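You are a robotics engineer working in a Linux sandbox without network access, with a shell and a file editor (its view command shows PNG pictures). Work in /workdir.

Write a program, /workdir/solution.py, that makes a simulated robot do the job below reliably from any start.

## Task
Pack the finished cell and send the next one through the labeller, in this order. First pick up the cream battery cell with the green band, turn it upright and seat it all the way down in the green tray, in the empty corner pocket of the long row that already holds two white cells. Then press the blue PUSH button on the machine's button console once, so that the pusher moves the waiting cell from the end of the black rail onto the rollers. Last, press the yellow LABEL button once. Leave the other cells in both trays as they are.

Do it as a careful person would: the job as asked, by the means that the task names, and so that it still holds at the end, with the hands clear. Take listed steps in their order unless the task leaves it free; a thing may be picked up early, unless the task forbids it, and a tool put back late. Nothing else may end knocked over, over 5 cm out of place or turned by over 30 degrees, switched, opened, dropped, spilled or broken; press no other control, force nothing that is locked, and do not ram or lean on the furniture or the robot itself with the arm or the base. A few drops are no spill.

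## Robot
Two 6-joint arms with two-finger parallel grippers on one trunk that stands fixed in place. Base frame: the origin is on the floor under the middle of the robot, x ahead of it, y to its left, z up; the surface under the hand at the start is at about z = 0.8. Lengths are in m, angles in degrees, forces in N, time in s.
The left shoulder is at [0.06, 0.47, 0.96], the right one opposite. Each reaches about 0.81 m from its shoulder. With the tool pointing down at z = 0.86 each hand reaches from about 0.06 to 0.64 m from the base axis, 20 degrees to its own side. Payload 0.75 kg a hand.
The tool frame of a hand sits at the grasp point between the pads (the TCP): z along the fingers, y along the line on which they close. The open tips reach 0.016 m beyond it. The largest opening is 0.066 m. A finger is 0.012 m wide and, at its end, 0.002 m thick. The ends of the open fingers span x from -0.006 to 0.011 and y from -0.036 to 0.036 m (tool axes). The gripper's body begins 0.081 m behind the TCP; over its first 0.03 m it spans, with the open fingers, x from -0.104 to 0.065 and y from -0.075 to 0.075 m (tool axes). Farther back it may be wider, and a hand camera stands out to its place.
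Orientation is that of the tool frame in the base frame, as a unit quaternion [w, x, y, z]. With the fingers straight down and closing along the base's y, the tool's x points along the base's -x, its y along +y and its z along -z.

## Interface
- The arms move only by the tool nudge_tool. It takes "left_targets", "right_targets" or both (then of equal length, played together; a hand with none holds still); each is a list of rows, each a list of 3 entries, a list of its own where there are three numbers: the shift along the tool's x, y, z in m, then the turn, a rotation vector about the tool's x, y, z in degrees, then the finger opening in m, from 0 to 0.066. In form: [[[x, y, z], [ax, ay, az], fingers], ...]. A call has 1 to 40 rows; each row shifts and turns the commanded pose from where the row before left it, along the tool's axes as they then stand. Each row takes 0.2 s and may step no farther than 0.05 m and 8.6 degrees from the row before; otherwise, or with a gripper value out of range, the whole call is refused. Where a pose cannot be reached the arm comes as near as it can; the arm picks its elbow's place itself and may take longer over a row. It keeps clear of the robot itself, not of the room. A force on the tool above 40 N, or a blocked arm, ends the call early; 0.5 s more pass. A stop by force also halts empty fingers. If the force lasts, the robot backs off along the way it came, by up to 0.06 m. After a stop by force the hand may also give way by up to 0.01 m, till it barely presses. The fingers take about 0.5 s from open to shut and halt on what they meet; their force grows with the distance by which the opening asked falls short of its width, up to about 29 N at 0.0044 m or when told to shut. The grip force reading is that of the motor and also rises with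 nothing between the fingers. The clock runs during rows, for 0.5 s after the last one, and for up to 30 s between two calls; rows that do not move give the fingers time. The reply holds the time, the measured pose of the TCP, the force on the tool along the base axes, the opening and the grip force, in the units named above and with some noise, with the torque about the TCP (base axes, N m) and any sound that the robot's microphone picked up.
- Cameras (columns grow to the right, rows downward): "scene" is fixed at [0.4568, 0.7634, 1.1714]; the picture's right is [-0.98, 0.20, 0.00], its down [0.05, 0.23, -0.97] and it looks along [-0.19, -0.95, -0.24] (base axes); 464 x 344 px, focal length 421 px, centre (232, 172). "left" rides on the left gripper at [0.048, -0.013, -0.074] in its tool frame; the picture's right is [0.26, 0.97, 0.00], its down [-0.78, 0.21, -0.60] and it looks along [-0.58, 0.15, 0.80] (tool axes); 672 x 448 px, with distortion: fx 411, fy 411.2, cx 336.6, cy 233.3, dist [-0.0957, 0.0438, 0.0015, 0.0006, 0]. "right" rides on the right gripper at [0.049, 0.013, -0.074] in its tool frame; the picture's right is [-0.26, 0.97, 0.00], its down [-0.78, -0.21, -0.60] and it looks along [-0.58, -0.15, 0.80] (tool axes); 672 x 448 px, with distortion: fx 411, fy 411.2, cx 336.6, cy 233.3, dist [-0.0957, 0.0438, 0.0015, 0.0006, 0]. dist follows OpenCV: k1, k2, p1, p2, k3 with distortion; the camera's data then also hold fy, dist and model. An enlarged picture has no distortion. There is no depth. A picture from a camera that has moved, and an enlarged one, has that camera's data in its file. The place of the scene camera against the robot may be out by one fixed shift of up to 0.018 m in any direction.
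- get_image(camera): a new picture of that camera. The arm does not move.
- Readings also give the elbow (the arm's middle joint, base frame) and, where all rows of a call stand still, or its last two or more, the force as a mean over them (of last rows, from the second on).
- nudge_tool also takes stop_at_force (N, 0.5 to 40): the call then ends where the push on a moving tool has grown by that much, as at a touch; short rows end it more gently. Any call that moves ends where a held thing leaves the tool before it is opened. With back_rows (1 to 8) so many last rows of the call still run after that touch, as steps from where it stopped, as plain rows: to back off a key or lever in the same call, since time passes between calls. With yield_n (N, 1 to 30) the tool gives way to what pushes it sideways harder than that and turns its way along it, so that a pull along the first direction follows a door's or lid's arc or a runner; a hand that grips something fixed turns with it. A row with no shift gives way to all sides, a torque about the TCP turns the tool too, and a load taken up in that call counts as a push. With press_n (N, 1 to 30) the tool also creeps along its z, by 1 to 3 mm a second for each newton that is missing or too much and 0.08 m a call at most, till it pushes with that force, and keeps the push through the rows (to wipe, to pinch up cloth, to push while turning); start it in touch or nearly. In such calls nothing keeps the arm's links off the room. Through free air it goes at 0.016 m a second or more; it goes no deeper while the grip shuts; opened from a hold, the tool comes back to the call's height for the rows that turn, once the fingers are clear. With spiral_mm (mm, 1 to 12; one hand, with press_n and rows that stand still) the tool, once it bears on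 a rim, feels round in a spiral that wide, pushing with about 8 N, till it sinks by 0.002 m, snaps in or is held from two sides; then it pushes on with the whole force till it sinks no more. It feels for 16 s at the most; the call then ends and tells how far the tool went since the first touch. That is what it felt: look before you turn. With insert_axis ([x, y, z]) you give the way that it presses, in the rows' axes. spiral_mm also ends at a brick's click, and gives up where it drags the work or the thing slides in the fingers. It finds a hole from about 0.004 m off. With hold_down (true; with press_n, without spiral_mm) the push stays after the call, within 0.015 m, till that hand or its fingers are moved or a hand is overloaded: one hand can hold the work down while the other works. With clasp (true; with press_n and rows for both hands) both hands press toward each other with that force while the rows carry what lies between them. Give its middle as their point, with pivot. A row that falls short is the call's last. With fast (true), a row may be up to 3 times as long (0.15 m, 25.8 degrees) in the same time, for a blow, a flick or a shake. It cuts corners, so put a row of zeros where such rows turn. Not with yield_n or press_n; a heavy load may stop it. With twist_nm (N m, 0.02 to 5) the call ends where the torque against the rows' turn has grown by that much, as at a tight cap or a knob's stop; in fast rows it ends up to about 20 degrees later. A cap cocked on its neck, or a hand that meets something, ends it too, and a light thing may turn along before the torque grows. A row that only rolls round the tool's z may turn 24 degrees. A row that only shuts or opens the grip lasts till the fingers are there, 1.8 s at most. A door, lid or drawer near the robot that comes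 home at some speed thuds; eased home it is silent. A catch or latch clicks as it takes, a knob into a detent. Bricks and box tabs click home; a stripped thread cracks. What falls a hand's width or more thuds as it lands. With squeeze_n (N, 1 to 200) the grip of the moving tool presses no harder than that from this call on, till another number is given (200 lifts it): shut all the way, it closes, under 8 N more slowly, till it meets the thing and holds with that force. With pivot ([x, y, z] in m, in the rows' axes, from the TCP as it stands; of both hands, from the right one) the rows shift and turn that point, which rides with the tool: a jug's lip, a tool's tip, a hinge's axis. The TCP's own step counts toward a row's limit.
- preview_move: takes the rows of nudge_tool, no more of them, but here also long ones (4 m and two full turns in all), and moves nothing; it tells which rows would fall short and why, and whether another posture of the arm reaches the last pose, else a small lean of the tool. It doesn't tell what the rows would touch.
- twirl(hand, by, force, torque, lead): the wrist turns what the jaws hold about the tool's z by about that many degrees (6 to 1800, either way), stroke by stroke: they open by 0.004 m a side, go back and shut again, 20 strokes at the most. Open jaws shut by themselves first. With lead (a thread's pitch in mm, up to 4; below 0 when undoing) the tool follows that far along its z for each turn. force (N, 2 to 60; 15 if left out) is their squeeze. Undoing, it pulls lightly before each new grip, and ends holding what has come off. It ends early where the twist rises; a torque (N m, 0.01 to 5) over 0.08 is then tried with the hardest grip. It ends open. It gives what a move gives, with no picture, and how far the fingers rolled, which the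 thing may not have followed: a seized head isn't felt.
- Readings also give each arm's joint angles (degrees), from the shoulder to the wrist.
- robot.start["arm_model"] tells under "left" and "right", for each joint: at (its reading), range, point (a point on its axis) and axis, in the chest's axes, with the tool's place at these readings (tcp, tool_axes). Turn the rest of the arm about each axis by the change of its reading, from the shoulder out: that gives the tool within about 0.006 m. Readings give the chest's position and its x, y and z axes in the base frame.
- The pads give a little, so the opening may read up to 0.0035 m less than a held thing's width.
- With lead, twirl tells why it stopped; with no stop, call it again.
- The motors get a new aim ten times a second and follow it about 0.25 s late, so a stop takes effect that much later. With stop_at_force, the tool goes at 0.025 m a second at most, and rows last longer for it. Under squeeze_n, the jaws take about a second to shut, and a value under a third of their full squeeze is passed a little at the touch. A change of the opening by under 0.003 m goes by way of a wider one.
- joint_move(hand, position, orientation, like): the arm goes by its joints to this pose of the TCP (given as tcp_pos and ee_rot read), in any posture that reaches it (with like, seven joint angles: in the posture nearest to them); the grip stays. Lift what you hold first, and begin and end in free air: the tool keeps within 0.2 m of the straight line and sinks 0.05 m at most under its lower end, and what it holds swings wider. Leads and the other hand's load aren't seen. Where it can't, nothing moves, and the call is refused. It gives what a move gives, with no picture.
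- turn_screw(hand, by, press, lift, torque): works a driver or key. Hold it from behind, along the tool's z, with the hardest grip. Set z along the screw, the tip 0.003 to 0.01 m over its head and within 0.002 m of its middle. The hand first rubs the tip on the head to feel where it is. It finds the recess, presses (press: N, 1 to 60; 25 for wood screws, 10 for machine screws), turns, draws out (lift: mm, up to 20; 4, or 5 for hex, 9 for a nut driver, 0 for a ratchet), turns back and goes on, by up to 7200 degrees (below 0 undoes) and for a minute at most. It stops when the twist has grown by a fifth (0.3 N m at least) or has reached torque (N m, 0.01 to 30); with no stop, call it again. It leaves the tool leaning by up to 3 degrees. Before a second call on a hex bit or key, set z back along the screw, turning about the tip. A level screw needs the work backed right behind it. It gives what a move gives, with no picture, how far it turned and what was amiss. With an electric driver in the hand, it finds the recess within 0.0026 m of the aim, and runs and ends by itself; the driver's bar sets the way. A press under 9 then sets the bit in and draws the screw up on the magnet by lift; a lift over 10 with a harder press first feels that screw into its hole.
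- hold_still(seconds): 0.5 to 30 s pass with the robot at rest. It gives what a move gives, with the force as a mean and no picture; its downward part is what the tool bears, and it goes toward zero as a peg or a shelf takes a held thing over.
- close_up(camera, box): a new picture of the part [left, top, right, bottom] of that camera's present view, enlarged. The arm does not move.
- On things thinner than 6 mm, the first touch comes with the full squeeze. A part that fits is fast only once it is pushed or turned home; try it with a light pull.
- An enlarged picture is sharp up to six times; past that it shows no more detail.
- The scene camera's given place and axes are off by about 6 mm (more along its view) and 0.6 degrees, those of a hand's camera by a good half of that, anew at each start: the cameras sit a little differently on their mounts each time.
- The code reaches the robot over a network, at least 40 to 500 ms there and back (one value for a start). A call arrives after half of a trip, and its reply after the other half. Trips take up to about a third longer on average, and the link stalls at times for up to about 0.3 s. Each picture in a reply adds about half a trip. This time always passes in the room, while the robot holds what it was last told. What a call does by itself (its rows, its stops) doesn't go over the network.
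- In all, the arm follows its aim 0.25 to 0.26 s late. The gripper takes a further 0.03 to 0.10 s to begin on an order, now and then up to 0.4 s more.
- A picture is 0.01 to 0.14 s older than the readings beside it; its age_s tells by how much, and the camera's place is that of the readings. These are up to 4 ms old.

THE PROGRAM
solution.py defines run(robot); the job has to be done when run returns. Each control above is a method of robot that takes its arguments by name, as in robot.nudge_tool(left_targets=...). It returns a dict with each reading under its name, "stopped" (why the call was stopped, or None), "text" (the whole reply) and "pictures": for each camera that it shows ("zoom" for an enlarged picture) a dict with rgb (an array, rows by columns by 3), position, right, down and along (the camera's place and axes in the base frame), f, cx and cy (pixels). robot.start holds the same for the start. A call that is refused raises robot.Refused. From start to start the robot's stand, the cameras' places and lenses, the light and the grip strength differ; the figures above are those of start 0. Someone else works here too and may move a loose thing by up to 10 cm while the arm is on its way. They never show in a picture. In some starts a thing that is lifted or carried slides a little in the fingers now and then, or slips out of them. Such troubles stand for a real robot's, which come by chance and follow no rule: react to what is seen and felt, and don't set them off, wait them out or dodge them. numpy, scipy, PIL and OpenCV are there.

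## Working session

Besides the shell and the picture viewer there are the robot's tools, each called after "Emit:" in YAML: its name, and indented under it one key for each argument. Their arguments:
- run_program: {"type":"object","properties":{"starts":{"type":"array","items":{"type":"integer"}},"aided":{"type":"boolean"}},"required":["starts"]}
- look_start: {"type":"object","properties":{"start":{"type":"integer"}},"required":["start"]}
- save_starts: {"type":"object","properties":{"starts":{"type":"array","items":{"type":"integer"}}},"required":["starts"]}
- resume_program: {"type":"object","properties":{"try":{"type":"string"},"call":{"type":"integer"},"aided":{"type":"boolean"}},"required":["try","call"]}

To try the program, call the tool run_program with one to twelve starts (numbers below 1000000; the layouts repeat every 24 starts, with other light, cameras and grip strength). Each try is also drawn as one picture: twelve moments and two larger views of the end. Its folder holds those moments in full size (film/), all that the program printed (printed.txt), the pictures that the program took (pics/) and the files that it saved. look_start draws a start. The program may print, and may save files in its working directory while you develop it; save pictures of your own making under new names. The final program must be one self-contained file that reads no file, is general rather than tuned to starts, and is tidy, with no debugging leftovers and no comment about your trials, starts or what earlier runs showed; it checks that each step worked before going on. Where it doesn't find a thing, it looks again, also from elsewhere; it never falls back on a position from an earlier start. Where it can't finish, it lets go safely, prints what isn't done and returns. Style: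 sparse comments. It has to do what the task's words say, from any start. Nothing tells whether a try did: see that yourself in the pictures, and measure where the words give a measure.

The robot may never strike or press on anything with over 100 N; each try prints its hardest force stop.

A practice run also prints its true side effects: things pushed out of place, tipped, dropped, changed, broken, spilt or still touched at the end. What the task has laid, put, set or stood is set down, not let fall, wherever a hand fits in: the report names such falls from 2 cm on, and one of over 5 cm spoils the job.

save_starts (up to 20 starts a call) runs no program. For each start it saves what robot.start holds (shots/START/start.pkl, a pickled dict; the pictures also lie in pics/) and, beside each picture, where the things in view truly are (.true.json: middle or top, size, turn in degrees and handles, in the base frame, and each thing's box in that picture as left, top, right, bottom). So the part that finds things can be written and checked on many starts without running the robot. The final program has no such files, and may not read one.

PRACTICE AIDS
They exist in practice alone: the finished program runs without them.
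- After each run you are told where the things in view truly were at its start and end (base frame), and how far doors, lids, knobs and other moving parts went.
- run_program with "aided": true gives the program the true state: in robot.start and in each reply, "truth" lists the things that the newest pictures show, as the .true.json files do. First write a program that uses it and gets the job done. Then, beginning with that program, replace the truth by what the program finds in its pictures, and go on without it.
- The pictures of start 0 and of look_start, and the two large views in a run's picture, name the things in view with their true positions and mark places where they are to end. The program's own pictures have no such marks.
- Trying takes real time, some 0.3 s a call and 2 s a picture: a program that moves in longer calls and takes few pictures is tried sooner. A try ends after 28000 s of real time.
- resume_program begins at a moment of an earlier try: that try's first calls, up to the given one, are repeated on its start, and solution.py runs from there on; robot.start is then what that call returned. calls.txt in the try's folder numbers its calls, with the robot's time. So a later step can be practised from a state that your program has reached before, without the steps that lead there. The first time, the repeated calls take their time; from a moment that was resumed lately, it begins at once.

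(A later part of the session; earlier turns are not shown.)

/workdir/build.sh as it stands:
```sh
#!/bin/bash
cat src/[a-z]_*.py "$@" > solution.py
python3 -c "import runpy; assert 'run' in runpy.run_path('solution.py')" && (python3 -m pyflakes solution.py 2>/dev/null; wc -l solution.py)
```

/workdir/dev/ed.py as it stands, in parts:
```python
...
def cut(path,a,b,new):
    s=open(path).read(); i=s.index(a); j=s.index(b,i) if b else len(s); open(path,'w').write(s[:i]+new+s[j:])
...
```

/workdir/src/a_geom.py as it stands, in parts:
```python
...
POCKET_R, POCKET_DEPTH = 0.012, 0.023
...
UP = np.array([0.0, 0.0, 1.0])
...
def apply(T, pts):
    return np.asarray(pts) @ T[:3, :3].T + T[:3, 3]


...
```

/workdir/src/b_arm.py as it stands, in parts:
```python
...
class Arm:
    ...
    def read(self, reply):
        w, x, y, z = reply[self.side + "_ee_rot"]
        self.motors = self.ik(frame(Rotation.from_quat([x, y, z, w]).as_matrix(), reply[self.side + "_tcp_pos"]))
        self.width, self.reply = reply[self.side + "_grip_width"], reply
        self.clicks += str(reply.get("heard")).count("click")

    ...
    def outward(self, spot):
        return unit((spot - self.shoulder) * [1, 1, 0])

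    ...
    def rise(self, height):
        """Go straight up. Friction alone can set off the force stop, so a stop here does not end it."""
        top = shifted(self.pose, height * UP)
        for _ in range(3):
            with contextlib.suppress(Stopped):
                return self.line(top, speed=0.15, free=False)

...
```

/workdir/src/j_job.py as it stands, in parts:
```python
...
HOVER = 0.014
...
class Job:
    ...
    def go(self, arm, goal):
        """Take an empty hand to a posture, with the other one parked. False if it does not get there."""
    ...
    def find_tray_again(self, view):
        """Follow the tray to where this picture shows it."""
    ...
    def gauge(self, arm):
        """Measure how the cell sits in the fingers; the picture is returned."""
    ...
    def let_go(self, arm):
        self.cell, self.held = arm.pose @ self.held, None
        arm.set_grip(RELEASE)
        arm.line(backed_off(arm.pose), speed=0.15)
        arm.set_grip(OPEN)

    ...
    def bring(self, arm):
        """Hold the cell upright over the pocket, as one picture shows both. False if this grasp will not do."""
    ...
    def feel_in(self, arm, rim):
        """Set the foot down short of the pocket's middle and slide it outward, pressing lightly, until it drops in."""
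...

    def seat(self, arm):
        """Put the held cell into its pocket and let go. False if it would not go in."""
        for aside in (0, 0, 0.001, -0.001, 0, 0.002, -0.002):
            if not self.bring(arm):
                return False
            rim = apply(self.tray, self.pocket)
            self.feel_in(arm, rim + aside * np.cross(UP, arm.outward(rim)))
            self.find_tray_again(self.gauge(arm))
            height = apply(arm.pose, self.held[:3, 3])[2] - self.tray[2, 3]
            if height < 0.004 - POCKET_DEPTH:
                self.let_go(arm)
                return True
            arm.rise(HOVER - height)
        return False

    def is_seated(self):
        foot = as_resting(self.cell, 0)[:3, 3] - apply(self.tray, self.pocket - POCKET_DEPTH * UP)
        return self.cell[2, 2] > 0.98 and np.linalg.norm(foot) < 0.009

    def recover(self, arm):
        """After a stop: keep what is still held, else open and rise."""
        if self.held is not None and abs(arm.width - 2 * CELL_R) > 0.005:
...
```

```bash
cd /workdir && cat src/f_cell.py src/g_console.py src/h_room.py src/i_plan.py
```

```text
# ---------------------------------------------------------------- the labelled cell
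# A cell's frame has its origin in the middle of its foot and z toward the banded end.

LABEL_FOOT, BAND_LOW, BAND_HIGH = 0.0047, 0.0548, 0.0621
LABEL_R, CAP_RING, CAP_HEIGHT = 0.0109, 0.00758, 0.070


def cell_frame(foot, axis, across=None):
    x = unit(np.cross(np.eye(3)[abs(axis).argmin()] if across is None else across, axis))
    return frame(np.c_[x, np.cross(axis, x), axis], foot)


def middle(cell):
    return apply(cell, [0, 0, CELL_L / 2])


def lowest(cell):
    return cell[2, 3] + min(CELL_L * cell[2, 2], 0) - CELL_R * np.linalg.norm(cell[:2, 2])


def cell_colours(view):
    """Per pixel: how yellow it is, how much like the green band, and how bright."""
    if not hasattr(view, "cell_colours"):
        r, g, b = np.moveaxis(view.rgb, -1, 0)
        yellow = (np.minimum(r, g) - b) / (view.rgb.max(-1) + 20)
        band = np.clip((yellow - 0.2) / 0.12, 0, 1) * np.clip(((g - r) / (g + 20) + 0.03) / 0.05, 0, 1)
        view.cell_colours = np.clip(yellow, 0, 0.45), band, np.log(view.rgb.mean(-1) + 15)
    return view.cell_colours


def facing(foot, axis):
    """For cells in the camera's frame: the side toward the camera, the way across it, and the angle to the limb."""
    eye = (foot * axis).sum(-1, keepdims=True) * axis - foot
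    reach = np.linalg.norm(eye, axis=-1, keepdims=True) + 1e-9
    return eye / reach, np.cross(axis, eye / reach), np.arccos(np.minimum(CELL_R / reach, 1))


def cell_scores(view, foot, axis):
    """How well the colours fit each of many cell poses (camera frame); a good fit is above 1."""
    yellow, band, bright = cell_colours(view)
    front, across, limb = facing(foot, axis)

    def at(img, heights, turns, radius=CELL_R):
        h, t = (a.ravel() for a in np.meshgrid(heights, turns))
        a = (t * limb if radius >= CELL_R else t * np.ones_like(limb))[..., None]
        pts = foot[:, None] + h[:, None] * axis[:, None] + radius * (np.cos(a) * front[:, None] + np.sin(a) * across[:, None])
        return sample(img, view.pixels(pts)).mean(1)

    cream = np.minimum(yellow / 0.14, 1) * (1 - band)
    label = np.linspace(LABEL_FOOT + 0.004, BAND_LOW - 0.004, 5)
    spread, circle = np.linspace(-0.7, 0.7, 5), np.arange(8) * np.pi / 4
    score = at(band, [BAND_LOW + 0.002, BAND_HIGH - 0.002], spread) + at(cream, label, spread)
    score -= at(cream + band, label, [-1, 1], CELL_R + 0.003) + 0.5 * at(cream + band, [-0.004, CELL_L - 0.003], spread)
    cap = at(bright, [CELL_L], circle, 0.009) - at(bright, [CELL_L], circle, 0.006)
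    return score + 0.5 * np.clip(cap, 0, 1) * (((foot + CELL_L * axis) * axis).sum(1) < 0)


def cell_edges(cell):
    """Visible edges of a cell (camera frame): points, tangents, ways out, and which of them ring the terminal."""
    foot, axis = cell[:3, 3], cell[:3, 2]
    front, across, limb = facing(foot, axis)
    radial = lambda a: np.cos(a)[:, None] * front + np.sin(a)[:, None] * across
    h = np.tile(np.linspace(LABEL_FOOT + 0.002, BAND_HIGH - 0.001, 20), 2)[:, None]
    side, arc, rim = radial(np.repeat([-1, 1], 20) * limb), radial(np.linspace(-0.8, 0.8, 12) * limb), radial(np.arange(32) * np.pi / 16)
    parts = [(foot + h * axis + LABEL_R * side, side * 0 + axis, side)]
    for height, way in ((LABEL_FOOT, -1), (BAND_LOW, -1), (BAND_HIGH, 1)):
        parts.append((foot + height * axis + LABEL_R * arc, np.cross(axis, arc), arc * 0 + way * axis))
    parts.append((foot + CAP_HEIGHT * axis + CAP_RING * rim, np.cross(axis, rim), rim))
    pts, along, out = (np.vstack(p) for p in zip(*parts))
    return pts, along, out, np.arange(len(pts)) >= len(pts) - len(rim)


def fit_cell(view, cell, prior):
    """Refine a cell's pose (camera frame) on its edges, with the residuals of `prior`; and the share that fits."""
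    yellow, _, bright = cell_colours(view)
    scale = view.K[0, 0] / np.linalg.norm(middle(cell))
    pivot = frame(pos=(0, 0, CELL_L / 2))
    for reach in np.maximum(np.array([0.003, 0.002, 0.001, 0.0007]) * scale, (3, 3, 2, 2)):
        pts, along, out, cap = cell_edges(cell)
        px, normal = view.outline(pts, along, out)
        offset, fall = np.where(cap, falling_edges(-0.15 * bright, px, normal, reach), falling_edges(yellow, px, normal, reach))
        hit = px + normal * offset[:, None]
        shown = view.inside(px, 3) & (~cap | (unit(pts[-1]) @ cell[:3, 2] < -0.35))
        ok = shown & (fall > 0.02)
        if ok.sum() < 20:
            return cell, 0.0
        weight = np.clip(fall[ok] / 0.06, 0, 1)

        def moved(v):
            return cell @ pivot @ twist(np.r_[v, 0]) @ inv(pivot)

        def misfit(v):
            T = moved(v)
            err = ((view.pixels(cell_edges(T)[0][ok]) - hit[ok]) * normal[ok]).sum(1)
            return np.r_[weight * np.arcsinh(err), prior(T)]

        fit = least_squares(misfit, np.zeros(5), loss="soft_l1", x_scale=[0.001] * 3 + [0.02] * 2, max_nfev=12)
        cell = moved(fit.x)
    return cell, (abs(fit.fun[:ok.sum()]) < weight * 1.2).sum() / max(shown.sum(), 60)


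def best_cell(view, foot, axis, prior):
    """The best of many guesses (camera frame), refined, and its merit; None if it is no likeness."""
    scores = cell_scores(view, foot, axis)
    k = scores.argmax()
    if scores[k] < 0.6:
        return None, 0
    cell, share = fit_cell(view, cell_frame(foot[k], axis[k]), prior)
    score = cell_scores(view, cell[None, :3, 3], cell[None, :3, 2])[0]
    return (cell, share + score - 0.1 * np.sum(np.square(prior(cell)))) if share > 0.4 and score > 0.7 else (None, 0)


def find_held_cell(view, mount):
    """The cell between the fingers, in the tool frame, or None."""
    lean, slide, depth = (a.ravel()[:, None] for a in np.meshgrid(
        np.radians(np.arange(-30, 150, 3)), np.arange(0.002, 0.056, 0.002), np.arange(-0.004, 0.019, 0.002)))
    axis = np.hstack([np.sin(lean), 0 * lean, -np.cos(lean)])
    foot = [0.003, 0, 0] + depth * np.hstack([np.cos(lean), 0 * lean, np.sin(lean)]) - (CELL_L - slide) * axis

    def prior(T):
        held = mount @ T
        return [apply(held, [0, 0, 0.05])[1] / 0.001, held[1, 2] / 0.03]

    cell, _ = best_cell(view, apply(inv(mount), foot), axis @ mount[:3, :3], prior)
    return None if cell is None else cell_frame(apply(mount, cell[:3, 3]), mount[:3, :3] @ cell[:3, 2], (0, 1, 0))


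def supports(tray, spot, standing):
    """Heights on which a cell could rest if its band is above this spot."""
    local = apply(inv(tray), spot)
    outside = (abs(local[:2]) - TRAY_HALF).max()
    in_pocket = standing and np.linalg.norm((POCKETS - local)[:, :2], axis=1).min() < 0.012
    return [TABLE] * int(outside > 0) + [TABLE + TRAY_TOP] * int(outside < 0.025) + [SEAT] * int(in_pocket)


def find_resting_cell(view, tray):
    """The cell lying or standing on the table or the tray, in the base frame, or None."""
    _, band, _ = cell_colours(view)
    found, back, mid = [], inv(view.pose), (BAND_LOW + BAND_HIGH) / 2
    for spot, floor, standing in itertools.product(blobs(band > 0.5, 25)[:4], (TABLE, SEAT, TABLE + TRAY_TOP), (False, True)):
        z = floor + (mid if standing else CELL_R)
        centre = np.median(view.on_plane(spot, z + (0 if standing else 0.6 * CELL_R)), 0)
        if np.linalg.norm(centre[:2] - view.pose[:2, 3]) > 0.5 or floor not in supports(tray, centre, standing):
            continue
        spots = lattice((-0.012, -0.012, 0), (0.012, 0.012, 0), 0.002) + [*centre[:2], z]
        ways = UP[None] if standing else ring(72)
        axis = np.repeat(ways, len(spots), 0)
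        foot = np.tile(spots, (len(ways), 1)) - mid * axis

        def prior(T):
            W = view.pose @ T
            return np.r_[(apply(W, [0, 0, mid])[2] - z) / 0.0015, (W[:2, 2] if standing else W[2:3, 2]) / 0.015]

        cell, merit = best_cell(view, apply(back, foot), axis @ back[:3, :3].T, prior)
        if cell is not None:
            found.append((merit, view.pose @ cell))
    return max(found, key=lambda f: f[0])[1] if found else None


# ---------------------------------------------------------------- the button console
# Its frame lies on top of the blue button, with x toward the display and the yellow button at -y.

BUTTON_TOP, BUTTON_PITCH = 0.061, 0.040
PUSH, LABEL = 0, 1
BUTTONS = np.array([[0, 0, 0], [0, -BUTTON_PITCH, 0]])
CONSOLE_AND_MACHINE = [((-0.038, -0.21, -1), (0.085, 0.07, -0.008)),  # the console
                       ((-0.02, -0.2, -1), (0.085, -0.145, 0.027)),  # its emergency stop and main switch
                       ((-0.022, 0.095, -1), (0.085, 0.27, 0.014)),  # the infeed tray
                       ((-0.04, 0.27, -1), (1, 1, 0.05)),  # the bench beyond that
                       ((-0.032, -0.33, -1), (0.2, -0.232, 0.22)),  # the near post with its beam
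                       ((-0.04, -1, -1), (1, -0.33, 0.05)),  # the bench beyond that
                       ((0.13, -1, -1), (1, 1, 0.26))]  # the machine


def button_spots(view):
    """The middles of all blue, yellow and green things that could be buttons."""
    r, g, b = np.moveaxis(view.rgb, -1, 0)
    masks = ((b > 1.5 * r + 15) & (b > 1.15 * g + 5),
             (r > 1.7 * b + 25) & (g > 1.3 * b + 15) & (r > 0.97 * g) & (g > 0.55 * r),
             (g > 1.5 * r + 15) & (g > 1.2 * b + 5))
    spots = []
    for mask in masks:
        spots.append([])
        for blob in blobs(mask, 30):
            pts = view.on_plane(blob, TABLE + BUTTON_TOP - 0.002)
            centre, sides, _ = cv2.minAreaRect(pts[:, :2].astype(np.float32))
            if view.inside(blob).all() and 0.013 < min(sides) < 0.024 and max(sides) < 0.032:
                spots[-1].append(np.r_[centre, TABLE + BUTTON_TOP])
    return spots


def find_console(view):
    """The console, from its blue, yellow and green buttons in a row, or None."""
    rows = [(abs(np.linalg.norm(yellow - blue) - BUTTON_PITCH) + np.linalg.norm(green + blue - 2 * yellow), blue, yellow)
            for blue, yellow, green in itertools.product(*button_spots(view))]
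    misfit, blue, yellow = min(rows, key=lambda row: row[0], default=(1, None, None))
    return frame(rz(heading(blue - yellow) - 90), blue) if misfit < 0.01 else None



# ---------------------------------------------------------------- keeping clear

HAND_BODY = np.vstack([lattice((-0.03, -0.075, -0.111), (0.03, 0.075, -0.081)),
                       lattice((0.03, -0.035, -0.115), (0.065, 0.035, -0.078)),
                       lattice((-0.105, -0.023, -0.14), (-0.03, 0.023, -0.094))])
LINK_RADIUS = 0.04


@functools.cache
def finger_points(width):
    return np.array([(x, side * y, 0.016 - back) for back in np.linspace(0, 0.096, 9) for side in (-1, 1)
                     for x in (max(-0.0016 - 0.35 * back, -0.022), min(0.0083 + 0.2 * back, 0.022))
                     for y in (width / 2, width / 2 + 0.003 + 0.42 * back)])


class Room:
    """Boxes that stand for what the arms have to keep clear of."""

    def __init__(self, tray, filled, console):
        self.boxes = []
        self.add(np.eye(4), (-1, -1, 0), (0.19, 1, TABLE + 0.035))
        self.add(np.eye(4), (-0.08, -0.08, 0), (0.08, 0.08, 2))
        if tray is None or console is None:
            self.add(np.eye(4), (0, -1, 0), (1, 1, TABLE + 0.09))
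            self.add(np.eye(4), (0.48, -1, 0), (1, 1, TABLE + 0.28))
            return
        self.add(tray, (*-TRAY_HALF, -1), (*TRAY_HALF, 0))
        for pocket in POCKETS[filled]:
            self.add(tray, pocket - [CELL_R, CELL_R, 1], pocket + [CELL_R, CELL_R, CELL_L - POCKET_DEPTH])
        for low, high in CONSOLE_AND_MACHINE:
            self.add(console, low, high)

    def add(self, place, low, high):
        self.boxes.append((inv(place), (np.add(low, high)) / 2, np.subtract(high, low) / 2))

    def distance(self, pts):
        back, centre, half = (np.array(part) for part in zip(*self.boxes))
        beyond = abs(pts @ back[:, :3, :3].transpose(0, 2, 1) + (back[:, :3, 3] - centre)[:, None]) - half[:, None]
        return (np.linalg.norm(np.maximum(beyond, 0), axis=-1) + np.minimum(beyond.max(-1), 0)).min(0)

    def cell_clearance(self, cell):
        return self.distance(apply(cell, np.linspace(0.005, CELL_L - 0.005, 5)[:, None] * UP)).min() - CELL_R

    def clearance(self, arm, q, width, held=None):
        """The least distance of the hand, the forearm and a held cell from anything. Fingers may go near the table."""
        T = arm.fk(q)
        wrist = T[:3, 3] - arm.hand * T[:3, 2]
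        elbow = wrist - arm.fore * rz(arm.sign * q[0]) @ ry(q[1] + q[2])[:, 2]
        links = np.vstack([np.linspace(apply(T, [0, 0, -0.13]), wrist, 3), np.linspace(wrist, elbow, 8)])
        fingers, body = apply(T, finger_points(width)), apply(T, HAND_BODY)
        gaps = [self.distance(np.vstack([fingers, body])).min(), self.distance(links).min() - LINK_RADIUS,
                fingers[:, 2].min() - TABLE + 0.015, body[:, 2].min() - TABLE, links[:, 2].min() - TABLE - LINK_RADIUS]
        if held is not None:
            gaps += [self.cell_clearance(T @ held), lowest(T @ held) - TABLE]
        return min(gaps)

    def comfort(self, arm, poses, width):
        """Above 0 if the arm can take these poses; 1 with ample room, in its joints and around it."""
        postures = [arm.ik(T) for T in poses]
        slack = min(min(arm.slack(q) / 10, (q[2] - 20) / 50, (q[4] - 5) / 35) for q in postures)
        return min(slack, 1, *((self.clearance(arm, q, width) - 0.005) / 0.015 for q in postures if slack > 0))

    def raised(self, arm, poses, margin, width, held=None):
        """Postures for a path, raised no more than it takes to keep the margin; None if that is out of reach."""
        lifts = []
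        for T in poses:
            lift = 0.0
            while (gap := self.clearance(arm, arm.ik(shifted(T, lift * UP)), width, held)) < margin:
                lift += max(margin - gap, 0.004)
                if lift > 0.2:
                    return None
            lifts.append(lift)
        lifts = ndimage.uniform_filter1d(ndimage.maximum_filter1d(lifts, 5), 3)
        path = [arm.ik(shifted(T, lift * UP)) for T, lift in zip(poses, lifts)]
        ends = [arm.ik(poses[0]), arm.ik(poses[-1])]
        smooth = abs(np.diff(path, axis=0)).max() < 40
        return path + ends[1:] if smooth and min(map(arm.slack, path)) > min(0, *map(arm.slack, ends)) - 2 else None

    def route(self, arm, start, goal, width):
        """Postures that lead an empty hand to the goal, or None."""
        poses = [arm.fk(q) for q in np.linspace(start, goal, 6 + int(abs(goal - start).max() / 5))]
        return self.raised(arm, poses, 0.03, width) or self.raised(arm, poses, 0.015, width)

    def carry(self, arm, start, goal, held):
        """Postures that take a held cell low over the table, turning it early where the arm's reach allows."""
        first, last, grip = arm.ik(start), arm.ik(goal), middle(held)
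        a, b = apply(start, grip), apply(goal, grip)
        t = np.linspace(0, 1, 12 + int(abs(last - first).max() / 5))
        for early in (0.4, 0.2, 0, -0.2, -0.4):
            turn, move = (np.clip((t - max(e, 0)) / (1 - abs(e)), 0, 1) for e in (-early, early))
            turns = [arm.fk(first + (last - first) * k)[:3, :3] for k in turn]
            poses = [frame(R, a + (b - a) * k - R @ grip) for R, k in zip(turns, move)]
            if path := self.raised(arm, poses, 0.013, 2 * CELL_R, held):
                return path
        return None


# ---------------------------------------------------------------- planning
# `held` is the cell's frame in the tool frame, so that the tool's pose is the cell's times its inverse.

RELEASE = 0.044
TIP = np.array([0.0033, 0, 0.016])


def lying(centre, azimuth):
    """A cell on its side with its foot toward the azimuth."""
    return frame(rz(azimuth) @ ry(-90), centre) @ frame(pos=(0, 0, -CELL_L / 2))


def hold(lean, height=0.055, flip=0):
    """A grasp at this height of the cell, with the fingers leaning from square toward its foot."""
    tool = frame(hand_rot(0, lean) @ rz(flip), (CELL_L / 2 - height, 0, 0.009))
    return inv(tool) @ lying((0, 0, 0), 0)


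def as_resting(cell, azimuth):
    """The cell exactly level, or exactly upright and turned to the azimuth."""
    if cell[2, 2] > 0.7:
        return frame(rz(azimuth), middle(cell) - CELL_L / 2 * UP)
    return lying(middle(cell), heading(-cell[:, 2]))


def backed_off(T, share=1.0):
    return shifted(T, share * (0.03 * UP - 0.035 * T[:3, 2]))


def camera_at(arm, target, azimuth, tilt, distance):
    """The tool pose that shows the target just above the fingertips."""
    R, mount = hand_rot(azimuth, tilt), arm.mount
    return frame(R, target - R @ apply(mount, distance * unit(np.array([0, -0.18, 1]))))


def grasp_comfort(room, arm, cell, held, width=OPEN):
    grasp = cell @ inv(held)
    return room.comfort(arm, [grasp, backed_off(grasp)], width)


def best_seating(room, arm, held, tray, pocket):
    """How well the arm can seat the cell as held, and at which azimuth; facing the tray shows it best."""
    rim = apply(tray, pocket)
    inward = heading(rim - tray[:3, 3])
    options = [(grasp_comfort(room, arm, frame(rz(a), rim - POCKET_DEPTH * UP), held, RELEASE), a) for a in range(0, 360, 10)]
    return max(((c + 0.1 * (np.cos(np.radians(a - inward)) - 1), a) for c, a in options if c > 0), default=(-1, None))


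def seating_holds(room, arms, tray, pocket):
    """The arms and grasps that can seat the cell, each with its merit."""
    options = [(best_seating(room, arm, hold(lean), tray, pocket)[0] - 0.015 * abs(lean - 35), arm, hold(lean))
               for arm in arms for lean in (35, 29, 42, 50)]
    return [option for option in options if option[0] > -0.5]


def best_grasp(room, cell, holds):
    """The merit, arm, hold and azimuth of the best way to take the cell."""
    options = [(merit + comfort, arm, held, a) for merit, arm, held in holds
               for a in (range(0, 360, 15) if cell[2, 2] > 0.7 else [0])
               if (comfort := grasp_comfort(room, arm, as_resting(cell, a), held)) > 0.1]
    return max(options, key=lambda option: option[0], default=None)


def free_places(room, near):
    """Poses of the cell lying on free table, nearest first."""
    spots = lattice((0.29, -0.3, TABLE + CELL_R), (0.41, 0.35, TABLE + CELL_R), 0.04)
    for spot in sorted(spots, key=lambda p: np.linalg.norm(p - near)):
        for azimuth in range(0, 360, 30):
            if room.cell_clearance(lying(spot, azimuth)) > 0.03:
                yield lying(spot, azimuth)


def best_laying(room, arm, start, held, holds):
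    """Where to lay a held cell so that it can be taken afresh with one of these holds, and the way there."""
    fallback = None
    for cell in free_places(room, apply(start, middle(held))):
        for place in (cell, cell @ frame(rz(180))):
            if grasp_comfort(room, arm, place, held, RELEASE) < 0.4:
                continue
            after = best_grasp(room, cell, holds)
            merit = after[0] if after else -1
            if fallback is None or merit > fallback[0]:
                if path := room.carry(arm, start, shifted(place, 0.015 * UP) @ inv(held), held):
                    fallback = merit, place, path
            if fallback and (fallback[0] > 1.4 or not holds):
                return fallback
    return fallback


def pressing_pose(R, spot):
    """The tool pose that puts the lowest edge of the shut fingertips on the spot."""
    return frame(R, spot - R @ (TIP - [0.005 * np.clip(5 * R[2, 0], -1, 1), 0, 0]))


def best_pressing(room, arms, console):
    """The arm and the orientation that suit both buttons best."""
    options, buttons = [], apply(console, BUTTONS)
    for arm, azimuth, tilt in itertools.product(arms, range(-90, 91, 10), range(0, 46, 5)):
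        R = hand_rot(azimuth, tilt)
        comfort = room.comfort(arm, [pressing_pose(R, b + h * UP) for b in buttons for h in (0.008, 0.04)], 0.0)
        if comfort > 0:
            twisted = abs(arm.ik(pressing_pose(R, buttons.mean(0)))[3])
            options.append((comfort - 0.007 * tilt - 0.004 * twisted, arm, R))
    if not options:
        raise Failed("the buttons are out of reach")
    return max(options, key=lambda option: option[0])[1:]
```

```bash
cd /workdir && cat dev/spy.py dev/trace.py dev/ed.py; ls dev runs runs/030* | head -100
```

```text
# ---- development wrapper: logs every reply
import pickle as _pk
class Spy:
    def __init__(s,robot):
        s._r=robot; s.start=robot.start; s.Refused=robot.Refused; s.log=[('start',{},robot.start)]; s.truth={}; s.t=0; s._see(robot.start)
    def _see(s,r):
        s.t=r.get('time_s',s.t)
        for x in r.get('truth') or []:
            s.truth[x['name']]=x
    def __getattr__(s,n):
        def f(**kw):
            r=getattr(s._r,n)(**kw); s.log.append((n,kw,r)); s._see(r); return r
        return f
    def save(s): _pk.dump(s.log,open('log.pkl','wb'))

import time as _time, traceback as _tb
_run=run
def _mm(v): return np.round(1000*np.asarray(v),1)
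def _wrap(cls,name,post=None):
    f=getattr(cls,name)
    def g(self,*a,**k):
        try: r=f(self,*a,**k)
        except Exception as e:
            if not getattr(e,'told',0): _out('EXC',name,repr(e)); e.told=1
            raise
        _out(name,r if isinstance(r,(bool,np.bool_)) else '',*(post(self,a,r) if post else ()))
        return r
    setattr(cls,name,g)
_lines=[]
def _out(*a):
    _lines.append('%d t%.0f '%(len(_spy.log)-1,_spy.t)+' '.join(str(x) for x in a))
def _true(n='labelled cell'):
    c=_spy.truth.get(n); return (c.get('centre'),c.get('yaw'),c.get('tilt')) if c else ''
def _foot(j,arm): return 'foot-rim',_mm(apply(arm.pose,j.held[:3,3])-apply(j.tray,j.pocket)),'tilt',np.degrees((arm.pose@j.held)[:2,2]).round(1),_true()
def run(robot):
    global _spy
    np.set_printoptions(precision=1,suppress=True,linewidth=200)
    _spy=Spy(robot)
    _wrap(Job,'survey',lambda j,a,r:([x.offsets.round(1) for x in j.arms],'n',len(j.calibration.sightings),len(j.calibration.places),'cost',round(j.calibration.cost,1),'tray',_mm(j.tray[:3,3]),'con',_mm(j.console[:3,3]),round(heading(j.console[:,0]),1)))
    _wrap(Job,'note_cell',lambda j,a,r:(_mm(middle(j.cell)),round(heading(-j.cell[:,2])),round(j.cell[2,2],2),_true()) if r else ())
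    _wrap(Job,'pick',lambda j,a,r:(a[0].side,a[0].q.round(),a[0].width,_true()))
    _wrap(Job,'gauge',lambda j,a,r:(_mm(j.held[:3,3]),np.degrees(j.held[:2,2]).round(1)))
    _wrap(Job,'bring',lambda j,a,r:(a[0].q.round(),*_foot(j,a[0])))
    _wrap(Job,'feel_in',lambda j,a,r:_foot(j,a[0]))
    _wrap(Job,'aim_and_poke',lambda j,a,r:(a[0].side,a[0].q.round(),a[0].clicks))
    _wrap(Job,'press',lambda j,a,r:('clicks',[x.clicks for x in j.arms]))
    for n in ('seat','lay_down','recover','back_away','find_cell','pack','turning_grasp'): _wrap(Job,n)
    _wrap(Job,'find_tray_again',lambda j,a,r:(_mm(j.tray[:3,3]),))
    _wrap(Job,'note_console',lambda j,a,r:(_mm(j.console[:3,3]),) if r else ())
    def _rt(A,d):
        o=unit((A.pose[:3,3]-A.shoulder)*[1,1,0]); return _mm([d@o,d@np.cross(UP,o),d[2]])
    _wrap(Arm,'step_down',lambda A,a,r:('r,t,z',_rt(A,apply(A.pose,a[0])-a[1])))
    t0=_time.process_time()
    try: _run(_spy)
    except Exception: print(_tb.format_exc()[-900:])
    finally:
        _spy.save(); open('trace.txt','w').write('\n'.join(_lines)+'\n'); print('cpu %.0f'%(_time.process_time()-t0),'heard',[(i,r['heard']) for i,(n,k,r) in enumerate(_spy.log) if r.get('heard')],{n:sum(' %s '%n in l for l in _lines) for n in ('pick','feel_in','lay_down','recover','back_away','EXC')})
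def sub(path,old,new):
    s=open(path).read(); assert s.count(old)==1,(path,old,s.count(old)); open(path,'w').write(s.replace(old,new))
def cut(path,a,b,new):
    s=open(path).read(); i=s.index(a); j=s.index(b,i) if b else len(s); open(path,'w').write(s[:i]+new+s[j:])
A,F,G,H,I,J='src/b_arm.py src/f_cell.py src/g_console.py src/h_room.py src/i_plan.py src/j_job.py'.split()
dev:
base0.py
ed.py
errdata.pkl
exp1.py
exp10.py
exp2.py
exp3.py
exp4.py
exp5.py
exp6.py
exp7.py
exp8.py
exp9.py
kin0.py
lib.py
run_main.py
spy.py
t_bias.py
t_btn.py
t_cell.py
t_dims.py
t_err.py
t_err2.py
t_finger.py
t_fric.py
t_fric2.py
t_fric3.py
t_fric4.py
t_inhand.py
t_j.py
t_map.py
t_plan.py
t_track.py
t_tray.py
trace.py

runs:
002_start1
004_start0
005_start1
006_start3
006_start4
007_start3
007_start4
007_start5
007_start6
007_start7
008_start8
008_start9
009_start0
009_start4
009_start8
010_start0
010_start4
011_start0
012_start0
012_start1
012_start2
013_start0
013_start1
013_start2
014_start0
014_start2
015_start2
016_start0
016_start2
017_start2
018_start0
018_start2
019_start0
019_start2
020_start0
020_start2
021_start0
021_start1
021_start2
021_start5
022_start0
022_start1
022_start2
022_start5
023_start3
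023_start4
023_start6
023_start8
024_start3
024_start4
024_start7
024_start8
025_start0
025_start1
025_start2
025_start9
026_start2
027_start0
027_start1
027_start2
028_start3
028_start4
```

```bash
cd /workdir && ls runs/030_start12 && grep -v "note_c" runs/030_start12/trace.txt | sed -n 1,140p | cut -c1-190
```

```text
calls.txt
film
film.png
log.pkl
pics
printed.txt
solution.py
trace.txt
23 t88 survey  [array([-0.2, -0. , -0.1, -1.2,  1.5,  4. ]), array([ 1. ,  0.1,  0.2, -0.5, -2.4,  5. ])] n 8 1 cost 28.0 tray [391.4 -85.1 826. ] con [519.5 -62.4 861. ] 0.2
36 t118 pick True right [ 54.  49.  64.  31.  43. -56.] 0.02 ([0.378, 0.094, 0.82], 1.0, 89)
37 t118 gauge  [-41.4   0.3  37.6] [47.4 -0.4]
40 t129 gauge  [-41.3   0.1  37.3] [47.4 -0.2]
40 t129 find_tray_again True [391.5 -85.7 827. ]
40 t129 bring True [ 73.  50.  60. -53.  89. -66.] foot-rim [-0.4 -2.9 10.7] tilt [ 0.4 -0. ] ([0.37, -0.035, 0.871], 89.0, 1)
41 t132 step_down  r,t,z [-0.5  0.8  4.5]
42 t133 step_down  r,t,z [ 0.6 -0.7  1. ]
43 t135 step_down  r,t,z [ 0.3 -0.8  0.4]
44 t136 step_down  r,t,z [-0.8 -0.9 -0.2]
45 t138 step_down  r,t,z [-0.9 -1.3 -0.1]
46 t140 step_down  r,t,z [-0.7 -1.1 -0.3]
47 t142 step_down  r,t,z [-0.8 -1.  -0.3]
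48 t144 step_down  r,t,z [-1.2 -1.  -0.3]
49 t145 step_down  r,t,z [-1.1 -0.9 -0.4]
49 t145 feel_in  foot-rim [ 1.6  0.6 -0.4] tilt [-0.2  0.5] ([0.373, -0.034, 0.861], 90.0, 2)
50 t145 gauge  [-41.2   0.1  37.4] [47.4 -0.2]
50 t145 find_tray_again True [391.8 -85.3 827.3]
53 t151 gauge  [-41.3   0.3  37.5] [47.4 -0.3]
53 t151 find_tray_again True [391.9 -85.2 826.8]
53 t151 bring True [ 73.  43.  72. -57.  78. -67.] foot-rim [ 1.8 -1.9 17.7] tilt [-0.1 -0.3] ([0.372, -0.034, 0.878], 100.0, 1)
54 t153 step_down  r,t,z [-1.3 -1.   9.8]
55 t155 step_down  r,t,z [-1.3 -0.9  9.2]
56 t156 step_down  r,t,z [0.6 0.1 6.6]
57 t157 step_down  r,t,z [0.7 0.2 4.5]
58 t159 step_down  r,t,z [ 0.1 -0.   3.7]
59 t160 step_down  r,t,z [-0.  -0.2  3. ]
60 t162 step_down  r,t,z [-0.4  0.1  0.5]
61 t163 step_down  r,t,z [-0.8 -0.4  0.2]
62 t165 step_down  r,t,z [-0.  -0.9 -0.1]
63 t167 step_down  r,t,z [ 0.2 -0.9 -0. ]
64 t169 step_down  r,t,z [ 0.  -0.6 -0.4]
65 t170 step_down  r,t,z [ 1.  -0.5 -0.2]
66 t172 step_down  r,t,z [ 0.6 -0.4 -0.2]
67 t174 step_down  r,t,z [ 0.1 -0.5 -0.2]
67 t174 feel_in  foot-rim [ 1.9  1.8 -0.2] tilt [-0.7 -0.1] ([0.374, -0.033, 0.861], 100.0, 2)
68 t174 gauge  [-41.3   0.1  37.5] [47.4 -0.1]
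68 t174 find_tray_again True [392.1 -84.9 826.9]
71 t178 gauge  [-41.3   0.1  37.4] [47.4 -0.1]
71 t178 find_tray_again True [392.1 -84.7 826.6]
71 t178 bring True [ 73.  43.  72. -57.  78. -67.] foot-rim [-0.5 -2.3 11.1] tilt [ 0.6 -0.1] ([0.371, -0.034, 0.871], 100.0, 1)
72 t181 step_down  r,t,z [1.7 1.1 6.8]
73 t182 step_down  r,t,z [1.5 0.2 4.8]
74 t184 step_down  r,t,z [ 0.8 -0.3  3.9]
75 t185 step_down  r,t,z [ 0.1 -0.4  2.5]
76 t186 step_down  r,t,z [-0.4 -0.3  1. ]
77 t188 step_down  r,t,z [-0.7 -0.9  0.2]
78 t190 step_down  r,t,z [-0.3 -1.4  0.3]
79 t192 step_down  r,t,z [-0.6 -1.3  0.2]
80 t193 step_down  r,t,z [-0.5 -1.3 -0. ]
81 t195 step_down  r,t,z [-0.3 -1.4 -0.2]
82 t197 step_down  r,t,z [-0.8 -1.3 -0.2]
83 t199 step_down  r,t,z [-1.2 -1.2 -0.2]
83 t199 feel_in  foot-rim [ 0.9  1.  -0.2] tilt [0.1 0.3] ([0.373, -0.033, 0.861], 101.0, 1)
84 t199 gauge  [-41.3  -0.   37.5] [47.4 -0.1]
84 t199 find_tray_again True [392.2 -84.7 827.2]
87 t203 gauge  [-41.3   0.   37.4] [47.4 -0.1]
87 t203 find_tray_again True [392.3 -84.6 826.7]
89 t206 gauge  [-41.3   0.1  37.4] [47.4 -0.2]
89 t206 find_tray_again True [392.4 -84.5 826.8]
89 t206 bring True [ 73.  44.  71. -57.  79. -67.] foot-rim [ 1.  -3.4 14.8] tilt [0.  0.4] ([0.372, -0.035, 0.875], 99.0, 2)
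90 t208 step_down  r,t,z [ 2.1  0.9 10.8]
91 t209 step_down  r,t,z [ 2.2  0.7 10.2]
92 t211 step_down  r,t,z [-1.2 -0.2  5. ]
93 t212 step_down  r,t,z [-1.1 -0.3  4.8]
94 t214 step_down  r,t,z [-0.4 -0.1  1.3]
95 t215 step_down  r,t,z [-0.4 -0.5  0.1]
96 t217 step_down  r,t,z [-0.5 -0.9 -0.2]
97 t219 step_down  r,t,z [ 0.9 -1.6 -0.4]
98 t220 step_down  r,t,z [ 0.5 -1.6 -0.4]
99 t222 step_down  r,t,z [-0.  -1.5 -0.4]
100 t224 step_down  r,t,z [-0.5 -1.7 -0.4]
101 t226 step_down  r,t,z [-0.3 -1.5 -0.2]
102 t228 step_down  r,t,z [-0.7 -1.6 -0.2]
102 t228 feel_in  foot-rim [ 3.2 -0.  -0.2] tilt [-0.6  0.9] ([0.376, -0.033, 0.861], 100.0, 2)
103 t228 gauge  [-41.2  -0.1  37.5] [47.4 -0. ]
103 t228 find_tray_again True [392.7 -84.3 827.2]
106 t232 gauge  [-41.2   0.1  37.6] [47.4 -0.2]
106 t232 find_tray_again True [392.5 -84.7 827.1]
106 t232 bring True [ 73.  43.  72. -58.  78. -67.] foot-rim [ 2.6 -1.9 15.4] tilt [-0.2 -0.2] ([0.374, -0.033, 0.876], 100.0, 1)
107 t235 step_down  r,t,z [ 2.5 -1.2  9.8]
108 t236 step_down  r,t,z [-0.6 -2.4  8.4]
109 t238 step_down  r,t,z [-0.4 -1.   8.2]
110 t239 step_down  r,t,z [ 0.1 -0.2  7.2]
111 t240 step_down  r,t,z [ 0.3 -0.4  5.9]
112 t242 step_down  r,t,z [-0.4 -0.3  4.5]
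113 t243 step_down  r,t,z [-1.2 -0.1 -0.5]
114 t245 step_down  r,t,z [-1.4  0.2  0.3]
115 t247 step_down  r,t,z [-0.9  0.  -0.2]
116 t249 step_down  r,t,z [-1.2 -1.3 -0.4]
117 t250 step_down  r,t,z [-0.5 -0.8 -0.2]
118 t252 step_down  r,t,z [ 0.6 -0.3 -0.7]
119 t254 step_down  r,t,z [ 0.3 -0.3 -0.8]
120 t256 step_down  r,t,z [-0.3 -0.2 -0.7]
120 t256 feel_in  foot-rim [ 1.4  1.7 -0.7] tilt [-0.9  0.2] ([0.374, -0.032, 0.861], 101.0, 2)
121 t256 gauge  [-41.2  -0.1  37.5] [47.4  0. ]
121 t256 find_tray_again True [392.7 -84.3 827. ]
124 t260 gauge  [-41.2   0.1  37.6] [47.3 -0.1]
124 t260 find_tray_again True [392.7 -84.1 826.6]
124 t260 bring True [ 73.  44.  72. -58.  78. -67.] foot-rim [ 0.6 -1.6 15.3] tilt [-0.2 -0. ] ([0.372, -0.033, 0.875], 100.0, 1)
125 t263 step_down  r,t,z [ 2.8 -0.1 11.5]
126 t264 step_down  r,t,z [ 1.9 -0.3  9.8]
127 t266 step_down  r,t,z [1.6 1.4 9.7]
128 t267 step_down  r,t,z [-0.2 -1.6  7.1]
129 t268 step_down  r,t,z [-0.4 -1.6  6.3]
130 t270 step_down  r,t,z [ 0.4 -0.3  5.3]
131 t271 step_down  r,t,z [0.2 0.2 3.9]
132 t273 step_down  r,t,z [0.5 0.3 3. ]
133 t274 step_down  r,t,z [0.2 0.6 1.3]
134 t275 step_down  r,t,z [-0.2 -0.4 -2.2]
135 t277 step_down  r,t,z [ 0.6 -0.8  0.1]
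136 t279 step_down  r,t,z [ 0.2 -0.6 -0.1]
137 t281 step_down  r,t,z [-0.1  0.5 -4.6]
138 t283 step_down  r,t,z [-0.1  0.9 13.2]
139 t285 step_down  r,t,z [-0.5 -0.1  7.9]
140 t286 step_down  r,t,z [-0.2 -0.2  1.8]
141 t288 step_down  r,t,z [ 0.1 -0.7  0.4]
142 t290 step_down  r,t,z [ 1.4 -0.2  0.4]
142 t290 feel_in  foot-rim [ -0.7   2.2 -22.6] tilt [-1.   0.2] ([0.373, -0.031, 0.838], 101.0, 2)
143 t290 gauge  [-40.   -0.4  39. ] [46.4  0.3]
143 t290 find_tray_again True [392.4 -84.8 829.2]
146 t299 seat True
147 t299 find_tray_again True [392.9 -84.1 827. ]
147 t299 find_cell 
147 t299 pack 
153 t316 step_down  r,t,z [-0.2  1.3 11.2]
154 t317 step_down  r,t,z [0.  1.4 9.4]
155 t319 step_down  r,t,z [-0.5  1.   7.1]
156 t320 step_down  r,t,z [-0.1 -0.5  5.5]
157 t321 step_down  r,t,z [-0.2 -0.4  3.6]
158 t323 step_down  r,t,z [0.2 0.  1.7]
159 t324 step_down  r,t,z [ 0.   0.  -0.6]
161 t327 aim_and_poke  right [42. 37. 70. -1. 42.  2.] 1
163 t334 press  clicks [0, 1]
172 t347 step_down  r,t,z [-0.6 -1.1  7.3]
173 t348 step_down  r,t,z [-0.8 -1.2  5.3]
174 t350 step_down  r,t,z [ 0.2 -1.   4.6]
175 t351 step_down  r,t,z [-0.2  0.1  3.1]
176 t352 step_down  r,t,z [-0.   0.2  1. ]
177 t354 step_down  r,t,z [ 0.3  0.2 -1.2]
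```

```bash
cd /workdir && python3 - <<'E'
import pickle
log=pickle.load(open('runs/030_start12/log.pkl','rb'))
for x in log[40][2]['truth']:
    if 'cell' in x['name'] and 'label' in x['name'] or 'tray' in x['name']: print(x)
E
for d in runs/029_* runs/030_*; do echo $d; grep -E " (bring|feel_in) " $d/trace.txt | head -4 | cut -c1-170; done
```

```text
{'name': 'labelled cell', 'centre': [0.37, -0.035, 0.871], 'size': [0.021, 0.021, 0.07], 'yaw': 89.0, 'tilt': 1, 'foot_top_z': [0.836, 0.906]}
{'name': 'green finished tray pocket two', 'top': [0.371, -0.033, 0.803], 'size': [0.024, 0.024], 'yaw': -180.0}
{'name': 'green finished tray', 'centre': [0.39, -0.09, 0.813], 'size': [0.082, 0.158, 0.026], 'yaw': -180.0, 'tilt': 0, 'foot_top_z': [0.8, 0.826]}
runs/029_start0
37 t139 bring True [ 36.  22. 113.  85.  41.  59.] foot-rim [-1.4  1.8 11. ] tilt [ 0.2 -0. ] ([0.37, 0.069, 0.872], 33.0, 1)
46 t158 feel_in  foot-rim [ -0.4  -0.5 -23.7] tilt [ 0.8 -0.4] ([0.372, 0.066, 0.838], 33.0, 1)
67 t212 bring True [ 36.  21. 113.  83.  42.  61.] foot-rim [-0.2  2.7 16.9] tilt [-0.1 -0.3] ([0.372, 0.069, 0.877], 48.0, 0)
80 t240 feel_in  foot-rim [  1.8  -1.6 -23.6] tilt [-0.1 -0.6] ([0.375, 0.064, 0.838], 48.0, 0)
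runs/029_start1
38 t135 bring True [ 70.  32.  93. -75.  40. -75.] foot-rim [ 0.8  2.1 18.4] tilt [ 0.  -0.4] ([0.371, 0.019, 0.879], 140.0, 1)
54 t165 feel_in  foot-rim [-0.6 -2.5 -0.4] tilt [0.2 0. ] ([0.372, 0.013, 0.861], 140.0, 0)
62 t176 bring True [ 70.  32.  93. -75.  41. -75.] foot-rim [ 2.2 -1.6 14.2] tilt [0.1 0.4] ([0.373, 0.015, 0.875], 139.0, 0)
78 t207 feel_in  foot-rim [  0.4   1.5 -23.2] tilt [-0.1  0.4] ([0.373, 0.017, 0.838], 140.0, 1)
runs/029_start2
39 t127 bring True [ 73.  50.  61. -52.  89. -66.] foot-rim [-2.7  1.2 11.2] tilt [0.7 0.2] ([0.369, -0.032, 0.872], 90.0, 1)
54 t156 feel_in  foot-rim [  1.7   3.6 -22.2] tilt [0.6 0.7] ([0.372, -0.028, 0.838], 92.0, 1)
runs/030_start0
37 t139 bring True [ 37.  22. 113.  84.  41.  59.] foot-rim [-0.3  0.5 11. ] tilt [ 0.4 -0.4] ([0.371, 0.068, 0.872], 32.0, 0)
46 t158 feel_in  foot-rim [ -1.8   0.8 -23.7] tilt [ 1.8 -0.9] ([0.372, 0.066, 0.838], 32.0, 2)
runs/030_start10
32 t108 bring True [ 73.  49.  60. -53.  88. -66.] foot-rim [ 0.9  1.5 16.6] tilt [ 0.4 -0.5] ([0.372, -0.032, 0.877], 91.0, 0)
52 t146 feel_in  foot-rim [  0.5   1.  -22.8] tilt [-0.3 -0.8] ([0.372, -0.032, 0.838], 91.0, 2)
runs/030_start11
40 t135 bring True [40. 31. 96. 73. 48. 69.] foot-rim [-0.2  1.6 10.9] tilt [ 0.4 -0.5] ([0.371, 0.019, 0.872], 22.0, 1)
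50 t153 feel_in  foot-rim [  0.3  -2.5 -23.7] tilt [1.  0.2] ([0.373, 0.015, 0.838], 22.0, 1)
runs/030_start12
40 t129 bring True [ 73.  50.  60. -53.  89. -66.] foot-rim [-0.4 -2.9 10.7] tilt [ 0.4 -0. ] ([0.37, -0.035, 0.871], 89.0, 1)
49 t145 feel_in  foot-rim [ 1.6  0.6 -0.4] tilt [-0.2  0.5] ([0.373, -0.034, 0.861], 90.0, 2)
53 t151 bring True [ 73.  43.  72. -57.  78. -67.] foot-rim [ 1.8 -1.9 17.7] tilt [-0.1 -0.3] ([0.372, -0.034, 0.878], 100.0, 1)
67 t174 feel_in  foot-rim [ 1.9  1.8 -0.2] tilt [-0.7 -0.1] ([0.374, -0.033, 0.861], 100.0, 2)
runs/030_start3
35 t125 bring True [ 36.  22. 111.  83.  42.  61.] foot-rim [-2.4  0.9 12.9] tilt [ 0.1 -0.4] ([0.369, 0.068, 0.874], 29.0, 0)
48 t149 feel_in  foot-rim [  1.7  -1.3 -22.6] tilt [ 0.4 -0.7] ([0.373, 0.065, 0.838], 29.0, 1)
runs/030_start4
38 t132 bring True [39. 30. 97. 74. 48. 68.] foot-rim [-1.2  2.2 13.2] tilt [-0.1 -0.1] ([0.37, 0.02, 0.873], 21.0, 1)
51 t157 feel_in  foot-rim [  1.6  -1.3 -22.7] tilt [-0.4 -0.7] ([0.373, 0.015, 0.838], 22.0, 0)
```

```bash
cd /workdir && python3 - <<'E'
exec(open('dev/ed.py').read())
cut(J,'    def seat(self, arm):','    def is_seated(self):','''    def seat(self, arm):
        """Put the held cell into its pocket and let go. Each miss makes the places beside it likelier."""
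        asides = np.linspace(-0.003, 0.003, 25)
        chance, drift = np.exp(-(asides / 0.0025) ** 2), 0
        for _ in range(8):
            if not self.bring(arm):
                return False
            rim = apply(self.tray, self.pocket)
            across, aside = np.cross(UP, arm.outward(rim)), asides[chance.argmax()]
            self.feel_in(arm, rim + (aside - drift) * across)
            self.find_tray_again(self.gauge(arm))
            foot = apply(arm.pose, self.held[:3, 3]) - apply(self.tray, self.pocket)
            if foot[2] < 0.004 - POCKET_DEPTH:
                self.let_go(arm)
                return True
            chance *= 1 - 0.7 * np.exp(-((asides - foot @ across) / 0.0012) ** 2)
            drift = np.clip(drift + 0.6 * (foot @ across - aside), -0.0015, 0.0015)
            arm.rise(HOVER - foot[2])
        return False

''')
E
./build.sh dev/spy.py dev/trace.py
```

```text
1427 solution.py
```

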